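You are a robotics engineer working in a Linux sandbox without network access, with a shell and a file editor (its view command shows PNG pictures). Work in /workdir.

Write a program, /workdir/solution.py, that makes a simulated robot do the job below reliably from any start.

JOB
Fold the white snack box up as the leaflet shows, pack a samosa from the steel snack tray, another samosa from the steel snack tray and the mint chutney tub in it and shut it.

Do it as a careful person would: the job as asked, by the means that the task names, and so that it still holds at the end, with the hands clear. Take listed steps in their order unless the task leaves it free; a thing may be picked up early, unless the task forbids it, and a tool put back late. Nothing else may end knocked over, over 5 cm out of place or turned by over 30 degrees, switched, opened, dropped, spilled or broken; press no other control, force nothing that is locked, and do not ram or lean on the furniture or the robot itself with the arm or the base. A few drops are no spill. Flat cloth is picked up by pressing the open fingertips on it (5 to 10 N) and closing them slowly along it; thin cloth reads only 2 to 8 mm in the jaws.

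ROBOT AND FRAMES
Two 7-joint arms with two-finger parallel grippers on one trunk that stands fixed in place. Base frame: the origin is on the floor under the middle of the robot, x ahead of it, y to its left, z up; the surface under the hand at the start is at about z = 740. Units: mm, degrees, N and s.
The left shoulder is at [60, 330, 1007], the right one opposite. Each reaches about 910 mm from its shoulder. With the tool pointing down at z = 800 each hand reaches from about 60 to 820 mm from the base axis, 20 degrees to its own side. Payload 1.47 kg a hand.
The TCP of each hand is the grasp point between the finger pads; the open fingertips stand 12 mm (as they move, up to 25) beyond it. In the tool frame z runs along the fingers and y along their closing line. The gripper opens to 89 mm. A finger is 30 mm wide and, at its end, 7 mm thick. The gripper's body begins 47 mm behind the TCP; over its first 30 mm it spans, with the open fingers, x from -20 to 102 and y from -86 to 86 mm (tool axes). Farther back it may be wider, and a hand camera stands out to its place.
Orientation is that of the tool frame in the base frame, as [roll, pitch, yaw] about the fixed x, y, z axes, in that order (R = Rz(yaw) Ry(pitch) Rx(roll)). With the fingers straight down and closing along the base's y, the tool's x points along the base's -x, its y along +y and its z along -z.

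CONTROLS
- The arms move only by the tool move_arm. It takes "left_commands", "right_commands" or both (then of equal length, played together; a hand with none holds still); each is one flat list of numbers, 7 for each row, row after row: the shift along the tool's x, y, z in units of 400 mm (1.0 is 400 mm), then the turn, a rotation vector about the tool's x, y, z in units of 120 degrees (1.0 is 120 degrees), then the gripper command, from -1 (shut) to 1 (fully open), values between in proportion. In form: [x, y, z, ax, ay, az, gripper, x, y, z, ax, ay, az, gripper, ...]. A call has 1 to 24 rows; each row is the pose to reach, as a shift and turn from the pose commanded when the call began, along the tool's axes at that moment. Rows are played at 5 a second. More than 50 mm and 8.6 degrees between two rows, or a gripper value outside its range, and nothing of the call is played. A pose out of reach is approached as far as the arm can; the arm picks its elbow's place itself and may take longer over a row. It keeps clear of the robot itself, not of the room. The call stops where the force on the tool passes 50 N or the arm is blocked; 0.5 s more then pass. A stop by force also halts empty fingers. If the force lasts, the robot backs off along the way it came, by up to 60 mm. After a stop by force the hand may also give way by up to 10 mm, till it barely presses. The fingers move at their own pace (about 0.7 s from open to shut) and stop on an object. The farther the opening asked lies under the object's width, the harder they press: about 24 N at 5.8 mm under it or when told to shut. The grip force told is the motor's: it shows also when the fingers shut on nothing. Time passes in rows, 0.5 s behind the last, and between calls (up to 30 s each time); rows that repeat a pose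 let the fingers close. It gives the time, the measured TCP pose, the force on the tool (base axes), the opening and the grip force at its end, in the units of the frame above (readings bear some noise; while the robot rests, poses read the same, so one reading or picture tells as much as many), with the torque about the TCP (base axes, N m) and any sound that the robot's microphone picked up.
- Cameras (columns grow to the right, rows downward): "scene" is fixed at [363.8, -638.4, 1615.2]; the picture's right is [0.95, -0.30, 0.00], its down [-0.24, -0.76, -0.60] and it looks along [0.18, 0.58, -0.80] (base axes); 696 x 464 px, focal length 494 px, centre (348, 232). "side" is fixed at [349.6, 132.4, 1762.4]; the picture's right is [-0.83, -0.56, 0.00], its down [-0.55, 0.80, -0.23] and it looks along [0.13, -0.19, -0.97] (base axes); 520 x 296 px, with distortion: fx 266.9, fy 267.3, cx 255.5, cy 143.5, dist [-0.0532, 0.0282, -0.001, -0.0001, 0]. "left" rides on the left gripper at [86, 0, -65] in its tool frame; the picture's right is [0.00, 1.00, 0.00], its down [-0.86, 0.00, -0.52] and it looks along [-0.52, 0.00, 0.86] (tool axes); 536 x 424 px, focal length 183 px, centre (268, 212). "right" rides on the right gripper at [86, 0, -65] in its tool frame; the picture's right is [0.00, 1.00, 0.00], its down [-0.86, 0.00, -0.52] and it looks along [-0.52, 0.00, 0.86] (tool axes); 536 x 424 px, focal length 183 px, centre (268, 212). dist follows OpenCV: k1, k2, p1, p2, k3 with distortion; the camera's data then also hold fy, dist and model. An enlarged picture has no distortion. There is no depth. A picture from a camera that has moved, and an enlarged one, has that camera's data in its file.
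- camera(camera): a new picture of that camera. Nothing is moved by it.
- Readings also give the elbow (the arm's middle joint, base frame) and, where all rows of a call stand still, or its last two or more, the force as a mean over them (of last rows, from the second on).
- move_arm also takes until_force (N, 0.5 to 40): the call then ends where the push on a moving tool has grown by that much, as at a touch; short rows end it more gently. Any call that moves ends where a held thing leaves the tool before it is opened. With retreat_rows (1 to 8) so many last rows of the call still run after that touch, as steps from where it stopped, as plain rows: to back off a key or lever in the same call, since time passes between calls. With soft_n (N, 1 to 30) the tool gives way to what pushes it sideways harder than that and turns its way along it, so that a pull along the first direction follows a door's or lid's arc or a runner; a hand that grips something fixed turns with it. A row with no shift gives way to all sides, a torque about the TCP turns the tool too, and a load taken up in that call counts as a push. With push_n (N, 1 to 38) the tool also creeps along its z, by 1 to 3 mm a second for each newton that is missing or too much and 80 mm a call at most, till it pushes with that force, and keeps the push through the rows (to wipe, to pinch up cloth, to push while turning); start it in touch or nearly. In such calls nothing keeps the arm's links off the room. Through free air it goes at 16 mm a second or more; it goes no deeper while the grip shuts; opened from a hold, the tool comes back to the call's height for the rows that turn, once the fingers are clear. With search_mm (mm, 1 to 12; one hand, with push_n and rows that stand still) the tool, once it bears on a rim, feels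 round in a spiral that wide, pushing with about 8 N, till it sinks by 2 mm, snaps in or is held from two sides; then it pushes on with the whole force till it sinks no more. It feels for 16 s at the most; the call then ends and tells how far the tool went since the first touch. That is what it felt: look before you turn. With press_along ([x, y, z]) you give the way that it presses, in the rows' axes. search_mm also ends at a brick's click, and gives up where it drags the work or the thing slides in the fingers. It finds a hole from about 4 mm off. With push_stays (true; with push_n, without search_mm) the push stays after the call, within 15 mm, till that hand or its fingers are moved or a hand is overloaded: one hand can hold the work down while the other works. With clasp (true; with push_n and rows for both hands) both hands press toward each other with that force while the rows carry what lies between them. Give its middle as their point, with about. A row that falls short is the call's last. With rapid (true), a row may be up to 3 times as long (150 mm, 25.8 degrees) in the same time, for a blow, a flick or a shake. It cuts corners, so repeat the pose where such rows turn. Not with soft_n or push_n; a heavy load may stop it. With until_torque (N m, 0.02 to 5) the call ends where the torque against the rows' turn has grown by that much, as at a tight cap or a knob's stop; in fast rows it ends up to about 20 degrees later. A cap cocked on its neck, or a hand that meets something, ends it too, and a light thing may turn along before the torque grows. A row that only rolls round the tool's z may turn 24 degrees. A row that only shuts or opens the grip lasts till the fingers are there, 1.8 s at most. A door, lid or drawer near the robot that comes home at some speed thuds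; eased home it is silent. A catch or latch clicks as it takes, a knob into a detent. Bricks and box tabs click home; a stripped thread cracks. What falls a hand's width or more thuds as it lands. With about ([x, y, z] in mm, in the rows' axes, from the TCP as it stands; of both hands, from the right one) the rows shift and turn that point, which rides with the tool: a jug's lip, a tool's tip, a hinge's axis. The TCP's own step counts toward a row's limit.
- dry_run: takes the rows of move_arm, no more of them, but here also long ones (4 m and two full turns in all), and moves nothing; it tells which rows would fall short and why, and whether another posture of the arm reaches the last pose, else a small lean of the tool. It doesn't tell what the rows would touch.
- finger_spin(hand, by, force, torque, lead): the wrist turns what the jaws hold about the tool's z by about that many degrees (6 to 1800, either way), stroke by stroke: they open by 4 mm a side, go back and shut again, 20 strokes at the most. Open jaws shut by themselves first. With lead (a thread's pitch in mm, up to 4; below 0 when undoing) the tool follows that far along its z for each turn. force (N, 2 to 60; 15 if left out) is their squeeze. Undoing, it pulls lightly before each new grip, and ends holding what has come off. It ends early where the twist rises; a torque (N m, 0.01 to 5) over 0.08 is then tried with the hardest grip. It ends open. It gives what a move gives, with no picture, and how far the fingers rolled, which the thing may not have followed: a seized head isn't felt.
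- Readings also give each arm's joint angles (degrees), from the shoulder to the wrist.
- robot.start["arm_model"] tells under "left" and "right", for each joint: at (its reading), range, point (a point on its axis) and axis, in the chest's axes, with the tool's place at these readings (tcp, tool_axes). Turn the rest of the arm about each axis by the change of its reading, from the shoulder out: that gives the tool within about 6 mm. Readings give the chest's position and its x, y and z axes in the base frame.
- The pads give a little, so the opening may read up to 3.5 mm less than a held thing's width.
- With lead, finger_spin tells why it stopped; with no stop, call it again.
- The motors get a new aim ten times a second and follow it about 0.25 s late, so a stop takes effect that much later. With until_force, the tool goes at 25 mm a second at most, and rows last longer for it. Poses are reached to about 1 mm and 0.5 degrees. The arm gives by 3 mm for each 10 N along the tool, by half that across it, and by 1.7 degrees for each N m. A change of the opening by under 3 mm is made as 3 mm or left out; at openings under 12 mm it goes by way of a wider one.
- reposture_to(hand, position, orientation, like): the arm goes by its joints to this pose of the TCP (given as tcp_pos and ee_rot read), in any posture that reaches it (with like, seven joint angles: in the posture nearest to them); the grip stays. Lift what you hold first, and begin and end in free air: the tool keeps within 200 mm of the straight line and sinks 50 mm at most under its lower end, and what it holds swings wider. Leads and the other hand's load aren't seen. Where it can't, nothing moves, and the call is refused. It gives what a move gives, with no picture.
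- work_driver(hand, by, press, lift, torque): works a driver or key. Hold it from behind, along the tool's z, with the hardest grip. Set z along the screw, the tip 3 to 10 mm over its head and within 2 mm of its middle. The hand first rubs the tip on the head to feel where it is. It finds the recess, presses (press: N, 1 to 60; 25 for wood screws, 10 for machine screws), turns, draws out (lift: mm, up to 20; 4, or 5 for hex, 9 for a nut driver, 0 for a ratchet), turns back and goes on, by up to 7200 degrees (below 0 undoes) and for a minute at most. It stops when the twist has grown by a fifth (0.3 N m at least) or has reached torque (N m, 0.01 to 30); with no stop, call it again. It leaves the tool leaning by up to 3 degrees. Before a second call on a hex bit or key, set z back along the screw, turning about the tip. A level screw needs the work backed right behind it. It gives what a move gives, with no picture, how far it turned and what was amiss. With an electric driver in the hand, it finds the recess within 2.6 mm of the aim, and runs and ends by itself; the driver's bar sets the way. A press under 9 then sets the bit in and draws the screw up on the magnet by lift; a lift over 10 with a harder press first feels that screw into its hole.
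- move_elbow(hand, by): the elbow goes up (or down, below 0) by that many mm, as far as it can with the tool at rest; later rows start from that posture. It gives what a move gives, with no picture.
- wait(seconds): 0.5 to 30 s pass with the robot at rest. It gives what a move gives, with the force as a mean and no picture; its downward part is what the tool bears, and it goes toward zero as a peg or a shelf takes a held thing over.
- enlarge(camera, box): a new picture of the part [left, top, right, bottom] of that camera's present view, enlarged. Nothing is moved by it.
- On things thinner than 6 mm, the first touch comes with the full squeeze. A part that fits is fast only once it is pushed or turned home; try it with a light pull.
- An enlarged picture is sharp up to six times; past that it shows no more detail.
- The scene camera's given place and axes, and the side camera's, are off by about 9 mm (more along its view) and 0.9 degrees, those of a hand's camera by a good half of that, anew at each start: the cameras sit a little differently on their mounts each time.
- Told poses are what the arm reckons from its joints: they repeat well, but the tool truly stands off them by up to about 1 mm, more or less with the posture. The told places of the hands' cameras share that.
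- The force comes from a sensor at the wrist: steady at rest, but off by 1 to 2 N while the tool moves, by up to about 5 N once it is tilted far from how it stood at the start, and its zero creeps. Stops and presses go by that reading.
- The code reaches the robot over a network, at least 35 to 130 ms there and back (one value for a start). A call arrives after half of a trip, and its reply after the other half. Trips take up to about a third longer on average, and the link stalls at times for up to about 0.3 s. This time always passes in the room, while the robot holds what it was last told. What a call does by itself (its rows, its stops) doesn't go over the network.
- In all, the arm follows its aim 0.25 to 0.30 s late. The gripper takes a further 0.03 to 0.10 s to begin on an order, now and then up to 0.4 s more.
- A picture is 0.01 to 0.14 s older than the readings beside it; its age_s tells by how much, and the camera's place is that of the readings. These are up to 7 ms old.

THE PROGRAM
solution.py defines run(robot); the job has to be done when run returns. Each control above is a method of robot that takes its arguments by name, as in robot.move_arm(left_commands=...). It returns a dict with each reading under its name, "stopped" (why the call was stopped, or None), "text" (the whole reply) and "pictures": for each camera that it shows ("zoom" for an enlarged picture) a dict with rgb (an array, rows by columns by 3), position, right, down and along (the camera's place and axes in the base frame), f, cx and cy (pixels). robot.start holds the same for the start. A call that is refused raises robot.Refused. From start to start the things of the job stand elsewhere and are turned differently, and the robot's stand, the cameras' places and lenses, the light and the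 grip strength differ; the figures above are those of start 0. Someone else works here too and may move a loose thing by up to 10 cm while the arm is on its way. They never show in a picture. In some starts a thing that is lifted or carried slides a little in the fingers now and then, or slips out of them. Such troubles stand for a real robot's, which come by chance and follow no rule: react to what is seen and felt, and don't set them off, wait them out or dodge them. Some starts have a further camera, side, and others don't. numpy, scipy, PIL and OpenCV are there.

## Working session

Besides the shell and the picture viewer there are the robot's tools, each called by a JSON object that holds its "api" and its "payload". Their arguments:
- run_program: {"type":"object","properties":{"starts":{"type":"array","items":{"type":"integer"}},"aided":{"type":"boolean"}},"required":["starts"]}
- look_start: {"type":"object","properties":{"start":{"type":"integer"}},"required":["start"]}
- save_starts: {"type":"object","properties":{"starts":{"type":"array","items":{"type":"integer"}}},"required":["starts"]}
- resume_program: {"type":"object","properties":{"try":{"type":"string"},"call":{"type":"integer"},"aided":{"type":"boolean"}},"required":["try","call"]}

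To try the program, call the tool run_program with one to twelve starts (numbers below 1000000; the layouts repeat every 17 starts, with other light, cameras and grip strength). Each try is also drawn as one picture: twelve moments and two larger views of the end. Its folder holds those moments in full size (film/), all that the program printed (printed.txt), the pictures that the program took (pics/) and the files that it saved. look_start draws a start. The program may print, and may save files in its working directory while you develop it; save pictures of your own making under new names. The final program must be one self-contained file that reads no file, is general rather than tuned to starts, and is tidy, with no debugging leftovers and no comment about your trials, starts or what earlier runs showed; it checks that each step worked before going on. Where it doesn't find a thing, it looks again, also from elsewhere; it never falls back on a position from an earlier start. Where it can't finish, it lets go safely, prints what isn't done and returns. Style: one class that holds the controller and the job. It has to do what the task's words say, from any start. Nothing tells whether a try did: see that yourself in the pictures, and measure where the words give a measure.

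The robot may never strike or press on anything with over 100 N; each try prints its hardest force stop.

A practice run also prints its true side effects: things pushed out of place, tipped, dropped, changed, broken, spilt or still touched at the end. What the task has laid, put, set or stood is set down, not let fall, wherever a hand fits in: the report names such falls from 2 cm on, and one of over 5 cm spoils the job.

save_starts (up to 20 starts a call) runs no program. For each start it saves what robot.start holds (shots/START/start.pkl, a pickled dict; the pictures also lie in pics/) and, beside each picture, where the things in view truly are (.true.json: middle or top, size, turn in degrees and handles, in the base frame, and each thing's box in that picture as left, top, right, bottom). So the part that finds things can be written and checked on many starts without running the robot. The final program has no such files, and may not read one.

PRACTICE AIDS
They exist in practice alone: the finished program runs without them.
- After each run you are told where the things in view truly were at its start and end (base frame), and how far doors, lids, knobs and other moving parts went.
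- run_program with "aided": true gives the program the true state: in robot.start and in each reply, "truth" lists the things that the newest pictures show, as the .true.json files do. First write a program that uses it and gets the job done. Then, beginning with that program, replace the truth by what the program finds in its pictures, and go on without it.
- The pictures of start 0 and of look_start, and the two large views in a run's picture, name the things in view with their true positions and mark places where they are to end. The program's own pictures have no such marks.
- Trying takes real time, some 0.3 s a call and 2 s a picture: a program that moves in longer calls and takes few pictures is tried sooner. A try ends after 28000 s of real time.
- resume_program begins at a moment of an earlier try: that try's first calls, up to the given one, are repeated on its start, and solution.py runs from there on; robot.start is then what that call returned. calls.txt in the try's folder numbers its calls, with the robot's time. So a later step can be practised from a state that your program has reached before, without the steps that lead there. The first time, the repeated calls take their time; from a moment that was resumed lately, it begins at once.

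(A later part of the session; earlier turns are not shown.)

```bash
cd /workdir; cat src/p6.py
```

```text
    # ------------------------------------------------------------------ folding

    def beside(self, crease, away, camera):
        """Poses of a blade that works on a panel: by its distance beyond the crease, its height, lean and shift along y."""
        def at(beyond, z, lean=0, shift=0, push=away + 180):
            return self.blade(vec(crease[0], crease[1] + shift, z) + beyond * way(away), push, camera, lean)
        return at

    def pry(self, hand, at, away, length, top):
        """Press against a flat panel's cut edge and swing it up by friction. Gives how far out of place the edge was met."""
        inward = -self.direction(away)
        self.travel(hand, at(length + 5, 4, 12))
        for _ in range(6):
            self.tare(hand)
            self.move(hand, [at(length + 5, -4, 12)], 1, until_force=2.5)
            self.press(hand, 5, inward, rows=7)
            offset = self.measured(hand)[0] - at(length, 0, 12)[0]
            error, ground = -offset @ inward, offset[2]
            arc = [at(error + (length - 2) * cos(a), ground + (length - a / 22.5) * sin(a), 12) for a in range(0, top + 1, 5)]
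            caught = abs(error) < 6
            for part, step in ((arc[:4], 1.2), (arc[4:], 2)):
                if caught:
                    self.move(hand, part, step)
                    caught = -self.felt(hand) @ inward > 1
            height = self.measured(hand)[0][2] - at(0, 0, 12)[0][2]
            if caught:
                self.move(hand, [at(length * cos(top) + 10, height, 12), at(length + 5, height - 5, 12)], 8)
                self.settle(hand, [at(length + 5, 10, 12)])
                return error - 0.8
            self.move(hand, [at(length + 9, height + 3, 12)], 8)
            self.settle(hand, [at(length + 7, 6, 12)])
            self.move(hand, [at(length + 5, 4, 12)])
        raise Trouble('a panel could not be pried off the counter')

    def fold(self, name):
        """Fold a side, a wing or the flap so that it rests at its angle."""
        crease, shift, length, top, (low, high) = FOLDS[name]
        hand, away, target = self.hands['lid'], PANELS[name][2], (low + high) / 2
        at = self.beside(crease, away, 90 if name == 'flap' else 180)
        view_at = 100 if 'side' in name else 262
        changing = [name] + [other for other in NAMES if PANELS[other][0] == name]
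        self.inspect(hand, view_at, *changing)
        bent = False
        for _ in range(6):
            rest = self.angle(name)
            if low <= rest <= high:
                return
            if rest > high:
                self.travel(hand, at(-28, length - 8, 0, shift, away))
                self.move(hand, [at((length - 4) * cos(target) - 1, length - 8, 0, shift, away)], 4)
                self.wait(1)
                self.move(hand, [at(-20, length - 8, 0, shift, away)], 8)
                low = FOLDS[name][4][0] - 2
            else:
                if rest < 60:
                    error = self.pry(hand, at, away, length, 30) if rest < 12 else self.travel(hand, at(length + 5, 10, 12)) or 0
                    self.move(hand, [at(length + 2, 2, 12, shift / 3)], 8)
                    self.move(hand, [at(error + 0.5 + length * cos(a), length * sin(a) - 12, np.interp(a, (25, 60), (12, 4)), shift / 3)
                                     for a in range(15, 61, 5)], 3)
                else:
                    self.travel(hand, at(length * cos(rest) + 14, 0.64 * length, 4, shift))
                    top = min(top + (target - rest) * 1.3 * bent, 174)
                reach = 0.67 * length
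                path = [at(beyond * length, z * length, 0, shift) for beyond, z in ((0.25, 0.64), (0, 0.6), (-0.43, 0.52), (-0.6, 0.4))]
                deepest = at(-reach, 1 - (1 + reach * sin(top)) / cos(top), 0, shift)
                self.move(hand, path + [deepest], 7)
                self.wait(3)
                for _ in range(4):
                    held_off = self.measured(hand)[0][2] - deepest[0][2]
                    if held_off > 1:
                        self.move(hand, [(self.aim[hand][0] - UP * min(held_off / 2, 2.5), None, None)], 1)
                    self.wait(1.5)
                    if held_off <= 1:
                        break
                self.move(hand, path[:1:-1] + [at(-6, 0.62 * length, 0, shift), at(29, length + 10, 4, shift)], 15)
                bent = True
            self.state[[CREASE[other] for other in changing]] = [target] + [-28] * (len(changing) - 1)
            self.inspect(hand, view_at, *changing)
        raise Trouble(f'the {name} would not stay at its angle')

    def turn_ear(self, side, end):
        """Turn an ear in, and squeeze it toward its side wall so that it stays there."""
        name, sx, sy = f'{side} {end} ear', 1 if side == 'near' else -1, 1 if end == 'back' else -1
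        hand, gap = self.hands['lid' if end == 'back' else 'front'], 22.5

        def at(x, y, z, opening):
            return self.pad((sx * x, sy * y, z), 90 + 90 * sx, 90 * sy, opening)

        self.inspect(hand, 100 * sy, name)
        for attempt in range(4):
            rest = self.angle(name)
            if 86 <= rest <= 104:
                return
            if rest < 20:
                self.travel(hand, at(72, 124, 10, 60 + max(0, -rest - 25)), 100)
                self.move(hand, [at(38, 124, 10, 60), at(24, 120, 10, 60), at(12, 112, 10, 60)], 10)
                self.move(hand, [at(30, 135, 14, 60), at(35, 160, 20, 50), at(105, 158, 32, 30), at(100, 132, 32, 30)], 25)
            else:
                self.travel(hand, at(103, 145, 32, 30), 100)
                gap = max(gap - (90 - rest) * 1.4 * (attempt > 0 and rest > 70), 12)
            path = [at(106 - 36 * sin(a), 92 + 36 * cos(a), 32, 24 + a / 5) for a in range(30, 91, 15)]
            self.move(hand, path + [at(68, 80, 32, 32), at(69, 62, 32, 28), at(97 - gap, 50, 32, gap)], 10)
            self.wait(4)
            self.move(hand, [at(68, 60, 32, 29), at(68, 80, 32, 29), at(68, 96, 40, 29), at(68, 100, 70, 29)], 15)
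            self.state[CREASE[name]] = 90
            self.inspect(hand, 100 * sy, name)
        raise Trouble(f'the {name} would not stay turned in')

    @staticmethod
    def on_inner_wall(wall, hook, distance):
        """The y and z of a point on the inner wall's outer face, with the front wall raised and the rest hooked over."""
        def out(angle):
            return vec(-cos(angle), sin(angle))

        top = np.interp(hook, (0, 30, 90, 165), (0, 13, 14, 90))
        return vec(-79.6, 1) + 56.2 * out(wall) + 4.7 * out(wall + top) + distance * out(wall + hook) + out(wall + hook - 90)

    def raise_front(self, hand):
        """Pry up the inner wall, and push on it till the front wall has risen with it."""
        at = self.beside((0, -137.5), -90, -90)
        error = self.pry(hand, at, -90, 56, 60)

        def blade(y, z):
            return at(error - 137.5 - y, z)

        self.move(hand, [blade(-198, 8)], 8)
        self.move(hand, [blade(*(self.on_inner_wall(0, hook, 53) - (0.5, 14))) for hook in range(25, 76, 10)], 3)
        angles = np.concatenate([np.linspace(a, b, 5)[1:] for a, b in (((0, 75), (5, 90)), ((5, 90), (40, 92)), ((40, 92), (78, 92)))])
        self.move(hand, [blade(*self.on_inner_wall(wall, hook, 39)) for wall, hook in angles], 5)
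        self.wait(3)
        self.move(hand, [blade(-75, 80), blade(-110, 85), blade(-150, 75)], 10)
        self.state[FRONT] = 42, 2, 46

    def roll_front(self, hand):
        """Roll the inner wall over the ears with one finger while the other backs the front wall, and pinch both together."""
        def pose(wall, hook):
            total = wall + hook
            y, z = self.on_inner_wall(wall, hook, 32) - vec(6, 1.5) * np.interp(total, (185, 200), (1, 0))
            lean = np.interp(total, (210, 260), (-20, 0))
            behind = -79.6 - 56.2 * cos(wall) - np.interp(total, (160, 195), (18, 1.5))
            return self.pad((0, y, z), 90, 180, 40 if total < 120 else max(0, (y - behind) / cos(lean)), lean)

        hooked = self.angle('wall top') + self.angle('inner wall')
        keys = [(44, 51), (60, 75), (75, 92), (85, 100), (90, 110), (90, 125), (90, 140), (90, 155), (90, 170)]
        keys = [(wall, max(hook, min(hooked, 170 - wall) * (hooked > 70))) for wall, hook in keys]
        first = pose(*keys[0])
        self.travel(hand, (first[0] - 33 * (self.direction(90) * sin(sum(keys[0])) + UP * cos(sum(keys[0]))), *first[1:]), 100)
        self.move(hand, [first], 6)
        self.state[FRONT] = 52, 44, 70
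        self.tare(hand)
        for a, b in zip(keys, keys[1:]):
            self.move(hand, [pose(*angles) for angles in np.linspace(a, b, 5)[1:]], 4)
            if np.linalg.norm(self.felt(hand)) > 25:
                raise Trouble('the inner wall has caught on something')
        self.move(hand, [self.between((0, -77, 24), 180, 0)] * 3, 3)

    def lock_front(self, hand):
        """Push the wall's top down with the crook of the fingers till both tabs click into the floor.

        The hand leans, so that the inner pad guides the wall; a pinch under little load draws tabs that miss over their slots.
        """
        def at(z):
            return self.swung(self.between((0, -78.5, z), 180, 12, -42), (0, -78.5, z + 40), UP, way(90), 7)

        self.move(hand, [self.between((0, -77, 24), 180, 12)] * 3 + [at(30)])
        self.move(hand, [at(23)], 3)
        for force, opening in ((8, 12), (18, 12), (28, 12), (8, 0), (30, 12), (5, 0), (34, 12), (3, 0), (38, 12)):
            self.press(hand, force, opening=opening, push_stays=True)
            if self.clicks >= 2 and force > 20:
                break
        self.move(hand, [(self.aim[hand][0] + 10 * UP, None, 30)] * 3)
        self.rise(hand, 110)

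    def fold_front(self):
        hand = self.hands['front']
        self.inspect(hand, -100)
        for _ in range(5):
            if self.angle('front wall') > 80:
                return
            if self.angle('front wall') < 20:
                self.raise_front(hand)
            else:
                self.clicks = 0
                self.roll_front(hand)
                self.lock_front(hand)
                if self.clicks >= 2:
                    self.state[FRONT] = 90, 89, 91
                    return
            self.inspect(hand, -130, 'front wall', 'inner wall')
        raise Trouble('the front wall would not lock')

    def swung(self, pose, pivot, start, toward, angle):
        """A pose turned about a point of the box frame, in the sense from one of its directions toward another."""
        axes, centre = self.frame()[1], self.place(*pivot)
        rotation = turn(np.cross(axes @ start, axes @ toward), angle)
        return centre + rotation @ (pose[0] - centre), rotation @ pose[1], pose[2]

    def behind_lid(self, angle, length=208):
        """The blade's pose for pushing the lid from behind; from 90 degrees on the back wall stands and the lid swings alone."""
        def out(angle):
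            return vec(0, cos(angle), sin(angle))

        if angle < 60:
            point = vec(0, 79.6, 1) + length * out(angle) - 24 * out(60)
        else:
            beyond = length - np.interp(angle, (90, 180), (81, 87))
            point = vec(0, 79.6, 1) + 56 * out(min(angle, 90)) + beyond * out(angle) + out(angle - 90)
        return self.blade(np.maximum(point, (0, -np.inf, 18)), -90, 90, np.interp(angle, (168, 180), (-30, -10)))

    def raise_back(self):
        """Tilt the box by its front wall, so that the other hand gets behind the flat lid, and push the back wall upright."""
        hand, holder = self.hands['lid'], self.hands['front']
        self.pinch_front()
        self.inspect(hand, 262)
        grip, outside = self.aim[holder], self.blade((0, 352, 70), -90, 90, -10)
        self.travel(hand, outside, 190)
        tilts = [self.swung(grip, (0, -80.6, 0), way(90), UP, angle) for angle in np.linspace(0, max(24 - self.angle('back wall'), 0), 5)]
        self.move(holder, tilts, 4)
        path = [self.behind_lid(angle, 257) for angle in np.linspace(25, 99, 16)]
        self.move(hand, path[:1], 12)
        self.move(holder, tilts[::-1], 3)
        self.move(hand, path, 12)
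        self.wait(3)
        self.move(hand, path[::-1] + [outside], 20)
        self.state[CREASE['back wall']] = 32
        self.release()
        self.park(hand)
        self.inspect(holder, 20, 'back wall')
        if self.angle('back wall') < 20:
            raise Trouble('the back wall has not risen')

    def swing_lid(self):
        """Swing the lid over. The other hand's fingers first keep the box from sliding, then turn the flap in behind the front wall."""
        hand, guide = self.hands['lid'], self.hands['front']

        def in_front(y, z):
            return self.blade((0, y, z), 90, -90, -18, 40)

        self.travel(guide, in_front(-100, 75))
        if not self.still_there(guide) or self.move(guide, [in_front(-100, 40)], 5, until_force=4):
            raise Trouble('the box has moved')
        self.move(guide, [in_front(-81, 40)], 8)
        self.travel(hand, self.blade((0, 305, 18), -90, 90, -30), 190)
        self.tare(hand)
        self.move(hand, [self.behind_lid(angle) for angle in range(10, 146, 5)], 16)
        self.move(guide, [in_front(-115, 42), in_front(-115, 84)], 20)
        self.state[LID] = 48, 42
        for angle, y, z in ((150, -115, 84), (158, -115, 84), (158, -65, 84), (162, -67.5, 74), (166, -69.5, 66)):
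            self.play({hand: [self.behind_lid(angle)], guide: [in_front(y, z)]}, 5)
            if np.linalg.norm(self.felt(hand)) > 10:
                self.move(hand, [self.behind_lid(a) for a in range(angle, 9, -5)], 16)
                raise Trouble('the lid has caught on something')
        self.move(guide, [in_front(-85, 72), in_front(-170, 90)], 15)

    def shut(self):
        """Bring the lid down, press it home and see that it stays there."""
        hand, guide = self.hands['lid'], self.hands['front']
        self.swing_lid()
        for forces in ((5, 10, 18), (5, 12, 24)):
            self.move(hand, [self.behind_lid(angle) for angle in (172, 176, 180)], 8)
            for force in forces:
                self.press(hand, force, self.aim[hand][1][:, 2], push_stays=True)
            self.wait(5)
            self.move(hand, [self.behind_lid(angle) for angle in range(175, 135, -5)], 10)
            self.park(hand)
            self.wait(8)
            self.hover(guide, self.place(0, -130, 190), -90)
            view = self.photograph(guide)
            self.state[LID] = 89, 91
            if not self.locate(view) or self.search_crease(view, 'lid') < 45 or self.state[LID].sum() < 160:
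                break
            if self.state[LID].sum() > 175:
                return
            self.park(guide)
            self.travel(hand, self.behind_lid(150), 150)
        self.state[LID] = 48, 42
        raise Trouble('the lid has sprung open')
```

```bash
cd /workdir; cat src/p7.py src/end.py
```

```text
    # ------------------------------------------------------------------ packing

    def look_down(self, hand, spot):
        """A picture from over this spot of the counter."""
        out = unit((spot - self.shoulder[hand]) * (1, 1, 0))
        self.hover(hand, vec(*(spot - 50 * out)[:2], COUNTER + 190), height=190)
        return self.photograph(hand)

    def in_slot(self, snack, kind, slot):
        """Whether a snack lies in this place in the box, out of the way of the lid's wings and flap."""
        points = self.in_box(snack.points)
        return (snack.kind == kind and np.linalg.norm(self.in_box(snack.middle)[:2] - slot) < 22
                and abs(points[:, 0]).max() < 86 and points[:, 1].min() > -58 and points[:, 1].max() < 70)

    def grasp(self, hand, snack, others):
        """The best pose for the open hand round a snack, with its width between the pads and the hand's nod."""
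        choices = []
        for closing in snack.closings:
            across, camera = way(closing), closing - 90 * self.handedness
            extent = (snack.points - snack.middle) @ across
            width, middle = np.ptp(extent), snack.middle + across * (extent.max() + extent.min()) / 2
            opening = min(width + 15, 89)
            fingers = np.array([middle + across * side * (opening / 2 + back) + way(camera) * along
                                for side in (-1, 1) for back in (0, 8) for along in (-15, 0, 15)])
            to_walls = abs(np.max(abs(self.in_box(fingers)[:, :2]) - (96, 78), axis=1)) - 3
            to_others = [np.linalg.norm(other.points[::5, None] - fingers, axis=2).min() for other in others]
            room = min(snack.to_rim(fingers).min() + 3, to_walls.min(), *to_others, 6)
            for nod in range(0, -36, -7):
                axes = self.tool_axes(camera, nod)
                position = middle + UP * (9 - 15 * sin(nod)) - axes[:, 2] * tip_length(width)
                twist = abs(self.twist(hand, position, axes)[0])
                if 205 < np.hypot(*(position - 247 * axes[:, 2] - self.shoulder[hand])[:2]) < 698 and twist < 155:
                    turning = Rotation.from_matrix(self.aim[hand][1].T @ axes).magnitude()
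                    choices.append((room + nod / 7 - twist / 90 - turning, (position, axes, opening), width, nod))
                    break
        if not choices:
            raise Trouble(f'the {snack.kind} is out of reach')
        return max(choices, key=lambda choice: choice[0])[1:]

    def reach_for(self, hand, kind, filled):
        """Find a loose snack of this kind and bring the open hand over it, looking again till it stays put."""
        def loose(view, near):
            snacks = self.snacks_in(view)
            fitting = [s for s in snacks if s.kind == kind and not any(self.in_slot(s, *slot) for slot in filled)]
            snack = min(fitting, key=lambda s: np.linalg.norm(s.middle - near), default=None)
            return snack, [other for other in snacks if other is not snack]

        box = self.place(0, 0, 0)
        for spot in [self.supply, (self.supply + box) / 2, box] + [self.supply + 150 * way(angle) for angle in (0, 180, 90, -90)]:
            snack, others = loose(self.look_down(hand, spot), self.shoulder[hand])
            for lift in (75, 75, 140, 75, 140) if snack else ():
                (position, axes, opening), _, _ = self.grasp(hand, snack, others)
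                self.move(hand, self.route(hand, (position + lift * UP, axes, opening), 125) + [(None, None, None)])
                seen = loose(self.photograph(hand), snack.middle)
                if seen[0]:
                    snack, others = seen
                    choice = self.grasp(hand, snack, others)
                    if np.linalg.norm(choice[0][0] - position) < 6 and np.trace(axes.T @ choice[0][1]) > 2.97:
                        return choice
        raise Trouble(f'no {kind} was found')

    def gripping(self, hand):
        return self.reading[f'{hand}_grip_force'] > 1

    def pick(self, hand, pose, width):
        """Go down round a snack and close in small steps, so that it is held without being dented."""
        self.move(hand, [(pose[0] + 35 * UP, *pose[1:])], 15)
        self.move(hand, [pose], 5, until_force=4)
        if self.aim[hand][0][2] - pose[0][2] < 5:
            for opening in np.arange(width + 2, width - 10, -0.7):
                self.move(hand, [(None, None, opening + 4)] * 2)
                self.move(hand, [(None, None, opening)] * 3)
                if self.reading[f'{hand}_grip_force'] > 3:
                    self.carrying = hand
                    return True
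        self.move(hand, [(None, None, pose[2])] * 2)
        return False

    def set_down(self, hand, lowest):
        """Lower what the hand holds till it touches, at most to this height of the TCP, and let go."""
        for _ in range(3):
            self.move(hand, [(vec(*self.aim[hand][0][:2], lowest), None, None)], 4, until_force=2)
            if self.aim[hand][0][2] < lowest + 16:
                break
        self.move(hand, [(None, None, self.aim[hand][2] + 12)] * 2)
        self.carrying = None

    def carry(self, hand, slot, width, nod):
        """Take the snack in the hand to its slot, round the open lid if that is in between."""
        def over(x, y, z):
            return *self.between((x, y, z), 180, width, max(nod, -21))[:2], self.aim[hand][2]

        x, y, _ = self.in_box(self.aim[hand][0])
        detour = [(215, max(y, 360))] * bool(y > 80 and x < 150) + [(215, 14)] * bool(y > 80)
        self.move(hand, [(self.aim[hand][0] + 30 * UP, None, None)], 8)
        for spot in detour + [slot]:
            if not self.gripping(hand) or self.move(hand, self.route(hand, over(*spot, 82), 100), 25):
                return
        if not self.still_there(hand):
            self.move(hand, [over(0, 0, 180)], 25)
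            if not self.locate(self.photograph(hand)):
                raise Trouble('the box was lost from sight')
            self.move(hand, self.route(hand, over(*slot, 82), 100), 25)
        if self.gripping(hand):
            self.set_down(hand, over(*slot, 3 - 15 * sin(max(nod, -21)))[0][2])

    def pack(self):
        """Put the snacks in their slots one by one; what has slipped or lies askew is found and taken again."""
        hand = self.hands['front']
        self.park(other_hand(hand))
        for _ in range(12):
            view = self.look_down(hand, self.place(0, 0, 0))
            if not self.locate(view):
                raise Trouble('the box was lost from sight')
            snacks = self.snacks_in(view)
            filled = [slot for slot in SLOTS if any(self.in_slot(snack, *slot) for snack in snacks)]
            if len(filled) == len(SLOTS):
                return
            kind, slot = next(slot for slot in SLOTS if slot not in filled)
            pose, width, nod = self.reach_for(hand, kind, filled)
            if self.pick(hand, pose, width):
                self.carry(hand, slot, width, nod)
                self.carrying = None
        raise Trouble('the snacks would not stay in their places')

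    # ------------------------------------------------------------------ the job

    def withdraw(self):
        """Set down what is carried, and take both hands up and off the box; together, if one is in the other's way."""
        if self.carrying:
            self.sync(self.carrying)
            self.set_down(self.carrying, COUNTER + 24)
        for hand in sorted(HANDS, key=lambda hand: bool(self.holding) and hand == self.holding.hand):
            self.sync(hand)
            self.move(hand, [(self.aim[hand][0] + 3 * UP, None, max(self.aim[hand][2], 30))] * 2)
            try:
                self.rise(hand, 190)
            except Trouble:
                self.play({either: self.way_up(either, self.aim[either][0][2] - COUNTER + 150) for either in HANDS})
            if self.holding and hand != self.holding.hand:
                self.park(hand)
        self.holding = None

    def do(self, stage):
        """Do a stage; after a mishap, look afresh and go on from what is seen."""
        work = {
            'sides': lambda: [self.fold(f'{side} side') for side in ('near', 'far')],
            'back ears': lambda: [self.turn_ear(side, 'back') for side in ('far', 'near')],
            'front ears': lambda: [self.turn_ear(side, 'front') for side in ('far', 'near')],
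            'front wall': self.fold_front, 'back wall': self.raise_back, 'packing': self.pack, 'lid': self.shut,
        }.get(stage, lambda: self.fold(stage))
        for tries_left in (2, 1, 0):
            try:
                self.get_ready(stage)
                work()
                return
            except Trouble as trouble:
                if not tries_left:
                    raise
                print(f'{stage}: {trouble}; trying again')
                self.withdraw()

    def run(self):
        left = list(NEEDS)
        try:
            self.survey()
            while left:
                self.do(left[0])
                left.pop(0)
            print('The box is folded, packed and shut.')
        except (Trouble, self.robot.Refused) as trouble:
            print(f'Stopped: {trouble}. Not done: {", ".join(left)}.')
        try:
            self.withdraw()
        except (Trouble, self.robot.Refused) as trouble:
            print(f'The hands could not be taken clear: {trouble}.')


def run(robot):
    Packer(robot).run()
```

```bash
cd /workdir; ls runs | tail -12; ls runs/093_*139*; cat runs/093_*139*/printed.txt | tail -30; ls dev; cat dev/mk3.py
```

```text
092_start147
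092_start150
092_start151
093_start136
093_start139
093_start141
093_start143
093_start144
093_start145
093_start148
093_start149
093_start152
calls.txt
ck_back_ears.pkl
ck_back_wall.pkl
ck_far_wing.pkl
ck_flap.pkl
ck_front_ears.pkl
ck_front_wall.pkl
ck_lid.pkl
ck_near_wing.pkl
ck_packing.pkl
ck_sides.pkl
film
film.png
log.txt
pics
printed.txt
solution.py
trace.txt
v0007.pkl
v0008.pkl
v0010.pkl
v0011.pkl
v0013.pkl
v0014.pkl
v0016.pkl
v0017.pkl
v0021.pkl
v0032.pkl
v0038.pkl
v0060.pkl
v0062.pkl
v0091.pkl
v0097.pkl
v0099.pkl
v0107.pkl
v0109.pkl
v0117.pkl
v0122.pkl
v0128.pkl
v0136.pkl
v0138.pkl
v0146.pkl
v0148.pkl
v0164.pkl
v0188.pkl
v0193.pkl
v0207.pkl
v0210.pkl
v0216.pkl
v0218.pkl
v0233.pkl
v0235.pkl
v0251.pkl
v0253.pkl
v0268.pkl
v0276.pkl
v0279.pkl
v0282.pkl
v0284.pkl
v0286.pkl
v0295.pkl
v0299.pkl
v0301.pkl
v0303.pkl
v0310.pkl
v0314.pkl
v0316.pkl
v0318.pkl
v0337.pkl
v0341.pkl
v0344.pkl
v0346.pkl
v0369.pkl
The box is folded, packed and shut.
END 799.4 || front:90 top:88 inn:92 back:88 lid:92 flap:88 NS:90 NW:96 NBE:90 NFE:90 FS:90 FW:95 FBE:90 FFE:90 @394,-177,184
arm.json
e1.py
e10.py
e11.py
e12.py
e13.py
e14.py
e15.py
e16.py
e17.py
e18.py
e19.py
e2.py
e20.py
e21.py
e22.py
e23.py
e24.py
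e25.py
e3.py
e4.py
e5.py
e6.py
e7.py
e8.py
e9.py
ed.py
ev.py
final_v1.py
g1.py
g2.py
h.py
lib0.py
lib1.py
lk.sh
mk.sh
mk2.sh
mk3.py
off.py
ortho.py
outl.py
q1.py
q2.py
q3.py
q4.py
q5.py
q6.py
rep.py
s1.py
s2.py
s3.py
s4.py
summ.py
t1.py
t2.py
t3.py
t4.py
t5.py
t6.py
t7.py
t8.py
topv.py
tr.sh
x1.py
x2.py
"""python3 dev/mk3.py [cheat] [stop=STAGE] [from=TRY:STAGE] [extra=file]"""
import sys,glob,pickle,zlib,base64,re,ast,numpy as np
src=''.join(open(f).read() for f in sorted(glob.glob('/workdir/src/p[1-9].py')))+open('/workdir/dev/h.py').read()
for a in sys.argv[1:]:
    k,_,v=a.partition('=')
    if k=='cheat': src+='\nCHEAT=True\n'
    if k=='stop': src+=f'\nSTOP={v.replace("_"," ")!r}\n'
    if k=='extra': src+='\n'+open('/workdir/dev/'+v).read()
    if k=='from':
        t,st,*at=v.split(':'); d=f'/workdir/runs/{t}'
        ck=pickle.load(open(f'{d}/ck_{st}.pkl','rb'))
        for key in list(ck):
            if key in('do','survey'): del ck[key]
        ck['reading']={k:v for k,v in ck['reading'].items() if k not in('pictures','truth')}
        for key in('to_edge','to_things','to_tray'): ck[key]=ck[key].round(1).astype(np.float32)
        st=st.replace('_',' '); n=int(re.search(f'== {st} call (\\d+)',open(d+'/log.txt').read()).group(1))
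        st=(at or [st])[0].replace('_',' '); src+=f'\nCHECKPOINT=({st!r},{n},{base64.b64encode(zlib.compress(pickle.dumps(ck))).decode()!r})\n'
        print('resume',t,'call',n)
ast.parse(src); open('/workdir/solution.py','w').write(src)
```

View /workdir/runs/093_start139/film.png

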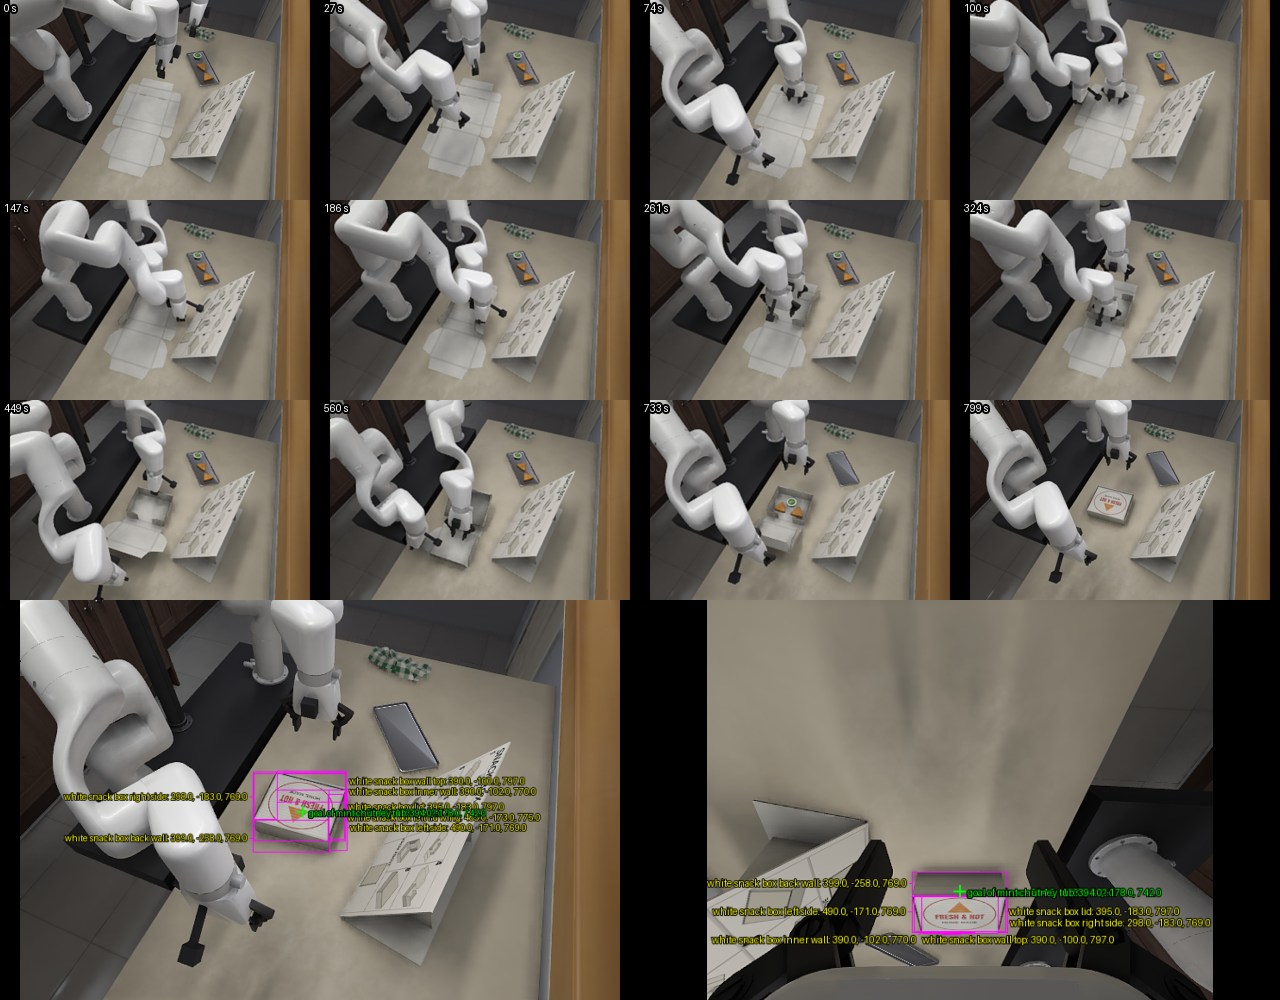

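```bash
cd /workdir; tail -25 runs/093_start139/log.txt | cut -c1-220; grep -n FAILED -A2 -B3 runs/093_start145/log.txt | cut -c1-220; cat dev/h.py
```

```text
  #216 474s 0.95 [-0.1  0.   0.2] F:28(-1)
  #218 477s 0.96 [ 0.1 -0.   0.2] flap:1(-1)
  #233 510s 0.97 [0.1 0.4 0.1] flap:85(-2)
== far wing call 233 t 510 || F:28 front:90 top:88 inn:91 flap:85 NS:90 NBE:88 NFE:90 FS:90 FBE:88 FFE:90 @396,-186,183
  #235 513s 0.96 [0.4 0.5 0.1] FW:0(-1)
  #251 552s 0.92 [-0.3  0.4  0.2] FW:96(+1)
== near wing call 251 t 552 || F:28 front:90 top:88 inn:92 flap:85 NS:90 NBE:88 NFE:90 FS:90 FW:96 FBE:88 FFE:90 @396,-186,183
  #253 555s 0.93 [0.  0.6 0.1] NW:0(-1)
  #268 592s 0.91 [-0.3  1.2  0.2] NW:96(+0)
== packing call 268 t 592 || F:28 front:90 top:88 inn:92 flap:85 NS:90 NW:96 NBE:88 NFE:90 FS:90 FW:96 FBE:88 FFE:90 @396,-186,183
  #276 608s 0.90 [0.3 1.7 0.2] FBE:88(-4)
  #279 613s 0.90 [-0.8  2.2  0.3] NBE:88(-4)
  #282 620s 0.94 [-1.6  0.4  0.2] back:30(-4)
  #295 641s 0.73 [-5.  -0.   0.6] NS:90(+7) FS:90(-5)
  #299 652s 0.91 [-1.6  0.1  0.1] back:30(-4)
  #310 671s 0.74 [-1.2 -0.   0.1] back:30(-8) FW:96(+5)
  #314 682s 0.91 [-1.2  0.1  0.1] back:30(-4)
  #337 715s 0.83 [ 0.7  0.7 -0. ] FFE:90(+4)
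  #341 725s 0.91 [-1.6  0.6  0.2] back:30(-4)
== lid call 341 t 725 || front:90 top:88 inn:92 back:30 flap:84 NS:90 NW:96 NBE:88 NFE:90 FS:90 FW:96 FBE:88 FFE:90 @394,-179,183
  #344 733s 0.92 [-0.3  1.6  0.4]
  #346 736s 0.94 [-0.7  2.   0.1]
  #369 794s 0.81 [ 0.2 -4.  -0.5] back:88(+6) lid:92(-6) flap:88(-15)
The box is folded, packed and shut.
END 799.4 || front:90 top:88 inn:92 back:88 lid:92 flap:88 NS:90 NW:96 NBE:90 NFE:90 FS:90 FW:95 FBE:90 FFE:90 @394,-177,184
42-  #290 662s 0.91 [ 0.8 -0.1 -0.2] F:28(-4) NW:96(+1) NFE:90(-4) FFE:90(-9)
43-== packing call 290 t 662 || F:28 front:90 top:88 inn:92 flap:84 NS:89 NW:96 NBE:88 NFE:90 FS:91 FW:96 FBE:88 FFE:90 @493,-121,194
44-  #297 678s 0.80 [-1.5 -0.5 -0.4] FFE:90(-9)
45:  #297 678s FAILED [ 2.5 -4.1 -0.2] F:0(+24) back:29(-29) NFE:90(-4) FFE:90(-9)
46-  #300 685s 0.89 [-1.7  0.4 -0.5] NFE:90(-5)
47-  #303 693s 0.85 [-2.  -1.3 -0.5] NFE:90(-5)


# ---------------------------------------------------------------- development harness
import pickle, sys, base64, zlib, traceback
np.set_printoptions(precision=1, suppress=True, linewidth=200)
CHEAT = False
STOP = None
CHECKPOINT = None
VERBOSE = ()
SHORT = {n: {'lid': 'lid', 'flap': 'flap', 'wall top': 'top', 'inner wall': 'inn', 'front wall': 'front', 'back wall': 'back'}.get(n) or ''.join(w[0] for w in n.split()).upper() for n in NAMES}

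LOG = open('log.txt', 'w')
say = print
def log(*a): say(*a, file=LOG, flush=True)
def print(*a, **k):
    say(*a, **k)
    if not k: log(*a)


class Spy:
    def __init__(s, robot):
        s.r, s.start, s.Refused, s.n, s.truth, s.things, s.pics = robot, robot.start, robot.Refused, 0, {}, [], 0
        s.take(robot.start); s.log = open('trace.txt', 'w'); s.owner = None

    def take(s, r):
        if r.get('truth'):
            s.things = r['truth']
        for t in r.get('truth') or []:
            s.truth[t['name'].replace('white snack box ', '')] = t

    def __getattr__(s, name):
        def call(**k):
            s.n += 1
            r = getattr(s.r, name)(**k); s.take(r)
            chain = '>'.join(f.name for f in traceback.extract_stack()[:-1] if f.name in dir(Packer) and f.name not in ('run', 'do', 'play', 'move'))
            b = s.owner
            line = f'{s.n} {r.get("time", 0):.0f}s {chain} {name}'
            if 'left_tcp_pos' in r and name != 'camera' and b is not None:
                for h in HANDS:
                    if h + '_commands' in k or k.get('hand') == h or name == 'wait' or np.linalg.norm(r[h + '_force']) > 6:
                        R = Rotation.from_euler('xyz', r[h + '_ee_rot'], degrees=True).as_matrix()
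                        line += f' | {h[0]} {b.in_box(np.array(r[h + "_tcp_pos"]) + R[:, 2] * tip_length(r[h + "_grip_width"]))} F{np.array(r[h + "_force"]) @ b.frame()[1]} w{r[h + "_grip_width"]:.1f}/{r[h + "_grip_force"]:.0f} j{np.array(r[h + "_joint angles"])[[2, 6]].round()}'
                line += ' ' + b.told()
            line += ''.join(' !! ' + l for l in r['text'].splitlines() if l.startswith('heard') or 'short' in l) + (' STOP ' + r['stopped'] if r.get('stopped') else '')
            print(line, file=s.log, flush=True)
            return r
        return call


class Dev(Packer):
    def true_state(s):
        T = s.robot.truth
        if 'white snack box' not in T: return None
        st = s.state.copy(); b = T['white snack box']
        st[POSE] = *b['centre'][:2], st[2] + wrap(b['yaw'] - st[2])
        for n in NAMES[1:]:
            a, c = ('right', 'left') if s.handedness > 0 else ('left', 'right')
            k = n.replace('near', a).replace('far', c).replace('flap', 'lid flap').replace('wing', 'lid wing')
            if k in T: st[CREASE[n]] = T[k]['now']
        tilt = b.get('tilt') or 0
        if tilt > 6:
            st[CREASE['floor']] = tilt; st[CREASE['back wall']] -= tilt
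            st[:2] -= way(st[2] + 90)[:2] * 79.6 * (1 - cos(tilt))
        else:
            st[CREASE['floor']] = 0
        return st

    def told(s):
        t = s.true_state()
        return '' if t is None else '|| ' + ' '.join(f'{SHORT[n]}:{t[CREASE[n]]:.0f}' for n in NAMES if abs(t[CREASE[n]]) > .9) + ' @%.0f,%.0f,%.0f' % tuple(t[POSE])

    def photograph(s, hand):
        reply = s.note(s.robot.camera(camera=hand))
        v = s.prepare(hand, reply['pictures'][hand])
        s.robot.pics += 1; v.number = s.robot.n
        pickle.dump(dict(hand=hand, picture=reply['pictures'][hand], tcp=s.measured(hand), tcps={h: s.measured(h) for h in HANDS}, state=s.state.copy(), truth=s.true_state(), things=s.robot.things,
                         handedness=s.handedness, carrying=s.carrying, tint=s.tint), open(f'v{s.robot.n:04d}.pkl', 'wb'))
        return v

    def locate(s, view, creases=()):
        ok = super().locate(view, creases); t = s.true_state()
        d = pickle.load(open(f'v{view.number:04d}.pkl', 'rb')); d['creases'] = creases; d['result'] = s.state.copy(); pickle.dump(d, open(f'v{view.number:04d}.pkl', 'wb'))
        if t is None:
            log(f'  #{view.number} {s.reading["time"]:.0f}s', ok, s.state[POSE], *[f'{SHORT[n]}:{s.angle(n):.0f}' for n in creases]); return ok
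        e = s.state - t
        log(f'  #{view.number} {s.reading["time"]:.0f}s', f'{ok:.2f}' if ok else 'FAILED', e[POSE], *[f'{SHORT[n]}:{t[CREASE[n]]:.0f}({e[CREASE[n]]:+.0f})' for n in NAMES if n in creases or abs(e[CREASE[n]]) > 4])
        if CHEAT:
            if not ok or abs(e[POSE]).max() > 2.5: s.state[POSE] = t[POSE]
            s.state[3:] = t[3:]
            return True
        return ok

    def better_pose(s, stage):
        g = super().better_pose(stage)
        if g is not None: log('  move by', g - s.state[POSE], np.array([s.margin(g[None], n)[0] for n in NEEDS]).round())
        return g

    def do(s, stage):
        keep = {k: v for k, v in vars(s).items() if k not in ('robot', 'do', 'survey')}
        pickle.dump(keep, open(f'ck_{stage.replace(" ", "_")}.pkl', 'wb'))
        log(f'== {stage} call {s.robot.n} t {s.reading["time"]:.0f}', s.told())
        if stage == STOP: raise SystemExit
        super().do(stage)

    def run(s):
        super().run()
        print('END', s.reading['time'], s.told())


def run(robot):
    spy = Spy(robot)
    if CHECKPOINT:
        stage, n, blob = CHECKPOINT
        b = Dev.__new__(Dev); vars(b).update(pickle.loads(zlib.decompress(base64.b64decode(blob)))); b.robot = spy; spy.n = n; b.arms_met = getattr(b, 'arms_met', False)
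        b.survey = lambda: None
        do = b.do; order = list(NEEDS)
        b.do = lambda st: do(st) if order.index(st) >= order.index(stage) else None
    else:
        b = Dev(spy)
    spy.owner = b
    try:
        b.run()
    except SystemExit:
        pass
```

```bash
cd /workdir; cp -r src src_v3; awk 'length>130 {print FILENAME":"FNR": "length": "$0}' src/p*.py; cat dev/ed.py
```

```text
src/p1.py:140: 141:     return SimpleNamespace(panel=panel, point=point, normal=normal, cut=neighbour < 0, crease=CREASE['floor'] + np.maximum(panel, neighbour))
src/p2.py:151: 134:         """Go to a pose in free air by the joints, ending with the elbow up over the line to the tool, or swivelled out from there."""
src/p2.py:155: 135:         like = vec(sign * heading(out), shoulder, 0, elbow, 0, 180 - shoulder - elbow, -sign * self.twist(hand, position, rotation)[0])
src/p3.py:18: 139:         balls = [(other - back * axes[:, 2], 56) for back in range(85, 250, 40)] + [(self.measured(hand)[0], 38)] * (self.carrying == hand)
src/p3.py:129: 137:         angles = np.append(np.arange(-48 * name.endswith(' ear'), 61 if name.endswith((' wall', 'floor')) else 121, 3), self.angle(name))
src/p3.py:134: 135:             swinging = np.isin(edges.panel, [NAMES.index(other) for other in family]) & ((edges.flat - vec(*hinge, 0)) @ way(away) > 8)
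src/p3.py:150: 131:                 seen, gauge = edges.uv + edges.normal * (offsets[peak] * edges.scale)[:, None], edges.normal / edges.scale[:, None]
src/p4.py:3: 131:         """Take the box's pose from a picture, and the angles of the creases that may have changed. Gives the fit's share, or 0."""
src/p4.py:45: 131:             self.hover(hand, self.place(x, y, z + 40 * (self.angle('back wall') > 10)), -90 if hand == self.hands['front'] else 90)
src/p4.py:124: 140:                 np.median(np.concatenate([colour[shown & zone] for view, (colour, shown) in zip(views, seen) if view.hand == hand]), axis=0)
src/p4.py:140: 136:         labels, count = ndimage.label(ndimage.binary_opening((self.to_edge > 10) & (looks > 0) & ~bare & (inside < -4.5), iterations=2))
src/p4.py:176: 140:                 mask = cv2.morphologyEx(mask, operation, cv2.getStructuringElement(cv2.MORPH_ELLIPSE, (2 * int(width / cell / 2) + 1,) * 2))
src/p4.py:184: 146:                         found.append(SimpleNamespace(kind='chutney tub', middle=middle, points=middle + 25.5 * ROUND, closings=range(0, 360, 15)))
src/p4.py:204: 131:         to_rim = abs(signed_distance(ndimage.binary_opening(self.like_counter(view, colour) & shown, iterations=3)) * cell + 5) - 5
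src/p5.py:86: 140:         self.play({hand: [(vec(*p[:2], self.aim[hand][0][2]), r, w) for p, r, w in path] for hand, path in paths.items()}, 10, push_n=force)
src/p5.py:94: 141:         rim = max((middle + way(across) * side * (width / 2 - 6) for side in (-1, 1)), key=lambda p: np.linalg.norm(p - self.place(0, 0, 0)))
src/p6.py:59: 136:                     self.move(hand, [at(error + 0.5 + length * cos(a), length * sin(a) - 12, np.interp(a, (25, 60), (12, 4)), shift / 3)
src/p6.py:65: 136:                 path = [at(beyond * length, z * length, 0, shift) for beyond, z in ((0.25, 0.64), (0, 0.6), (-0.43, 0.52), (-0.6, 0.4))]
src/p6.py:129: 135:         angles = np.concatenate([np.linspace(a, b, 5)[1:] for a, b in (((0, 75), (5, 90)), ((5, 90), (40, 92)), ((40, 92), (78, 92)))])
src/p6.py:218: 138:         tilts = [self.swung(grip, (0, -80.6, 0), way(90), UP, angle) for angle in np.linspace(0, max(24 - self.angle('back wall'), 0), 5)]
src/p6.py:234: 136:         """Swing the lid over. The other hand's fingers first keep the box from sliding, then turn the flap in behind the front wall."""
def sub(f,a,b):
    f='/workdir/'+f; s=open(f).read(); assert s.count(a)==1,(f,a,s.count(a)); open(f,'w').write(s.replace(a,b))
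def between(f,a,z,b):
    f='/workdir/'+f; s=open(f).read(); assert s.count(a)==1,(f,a,s.count(a)); i=s.index(a); j=s.index(z,i+len(a)) if z else len(s); open(f,'w').write(s[:i]+b+s[j:])
```

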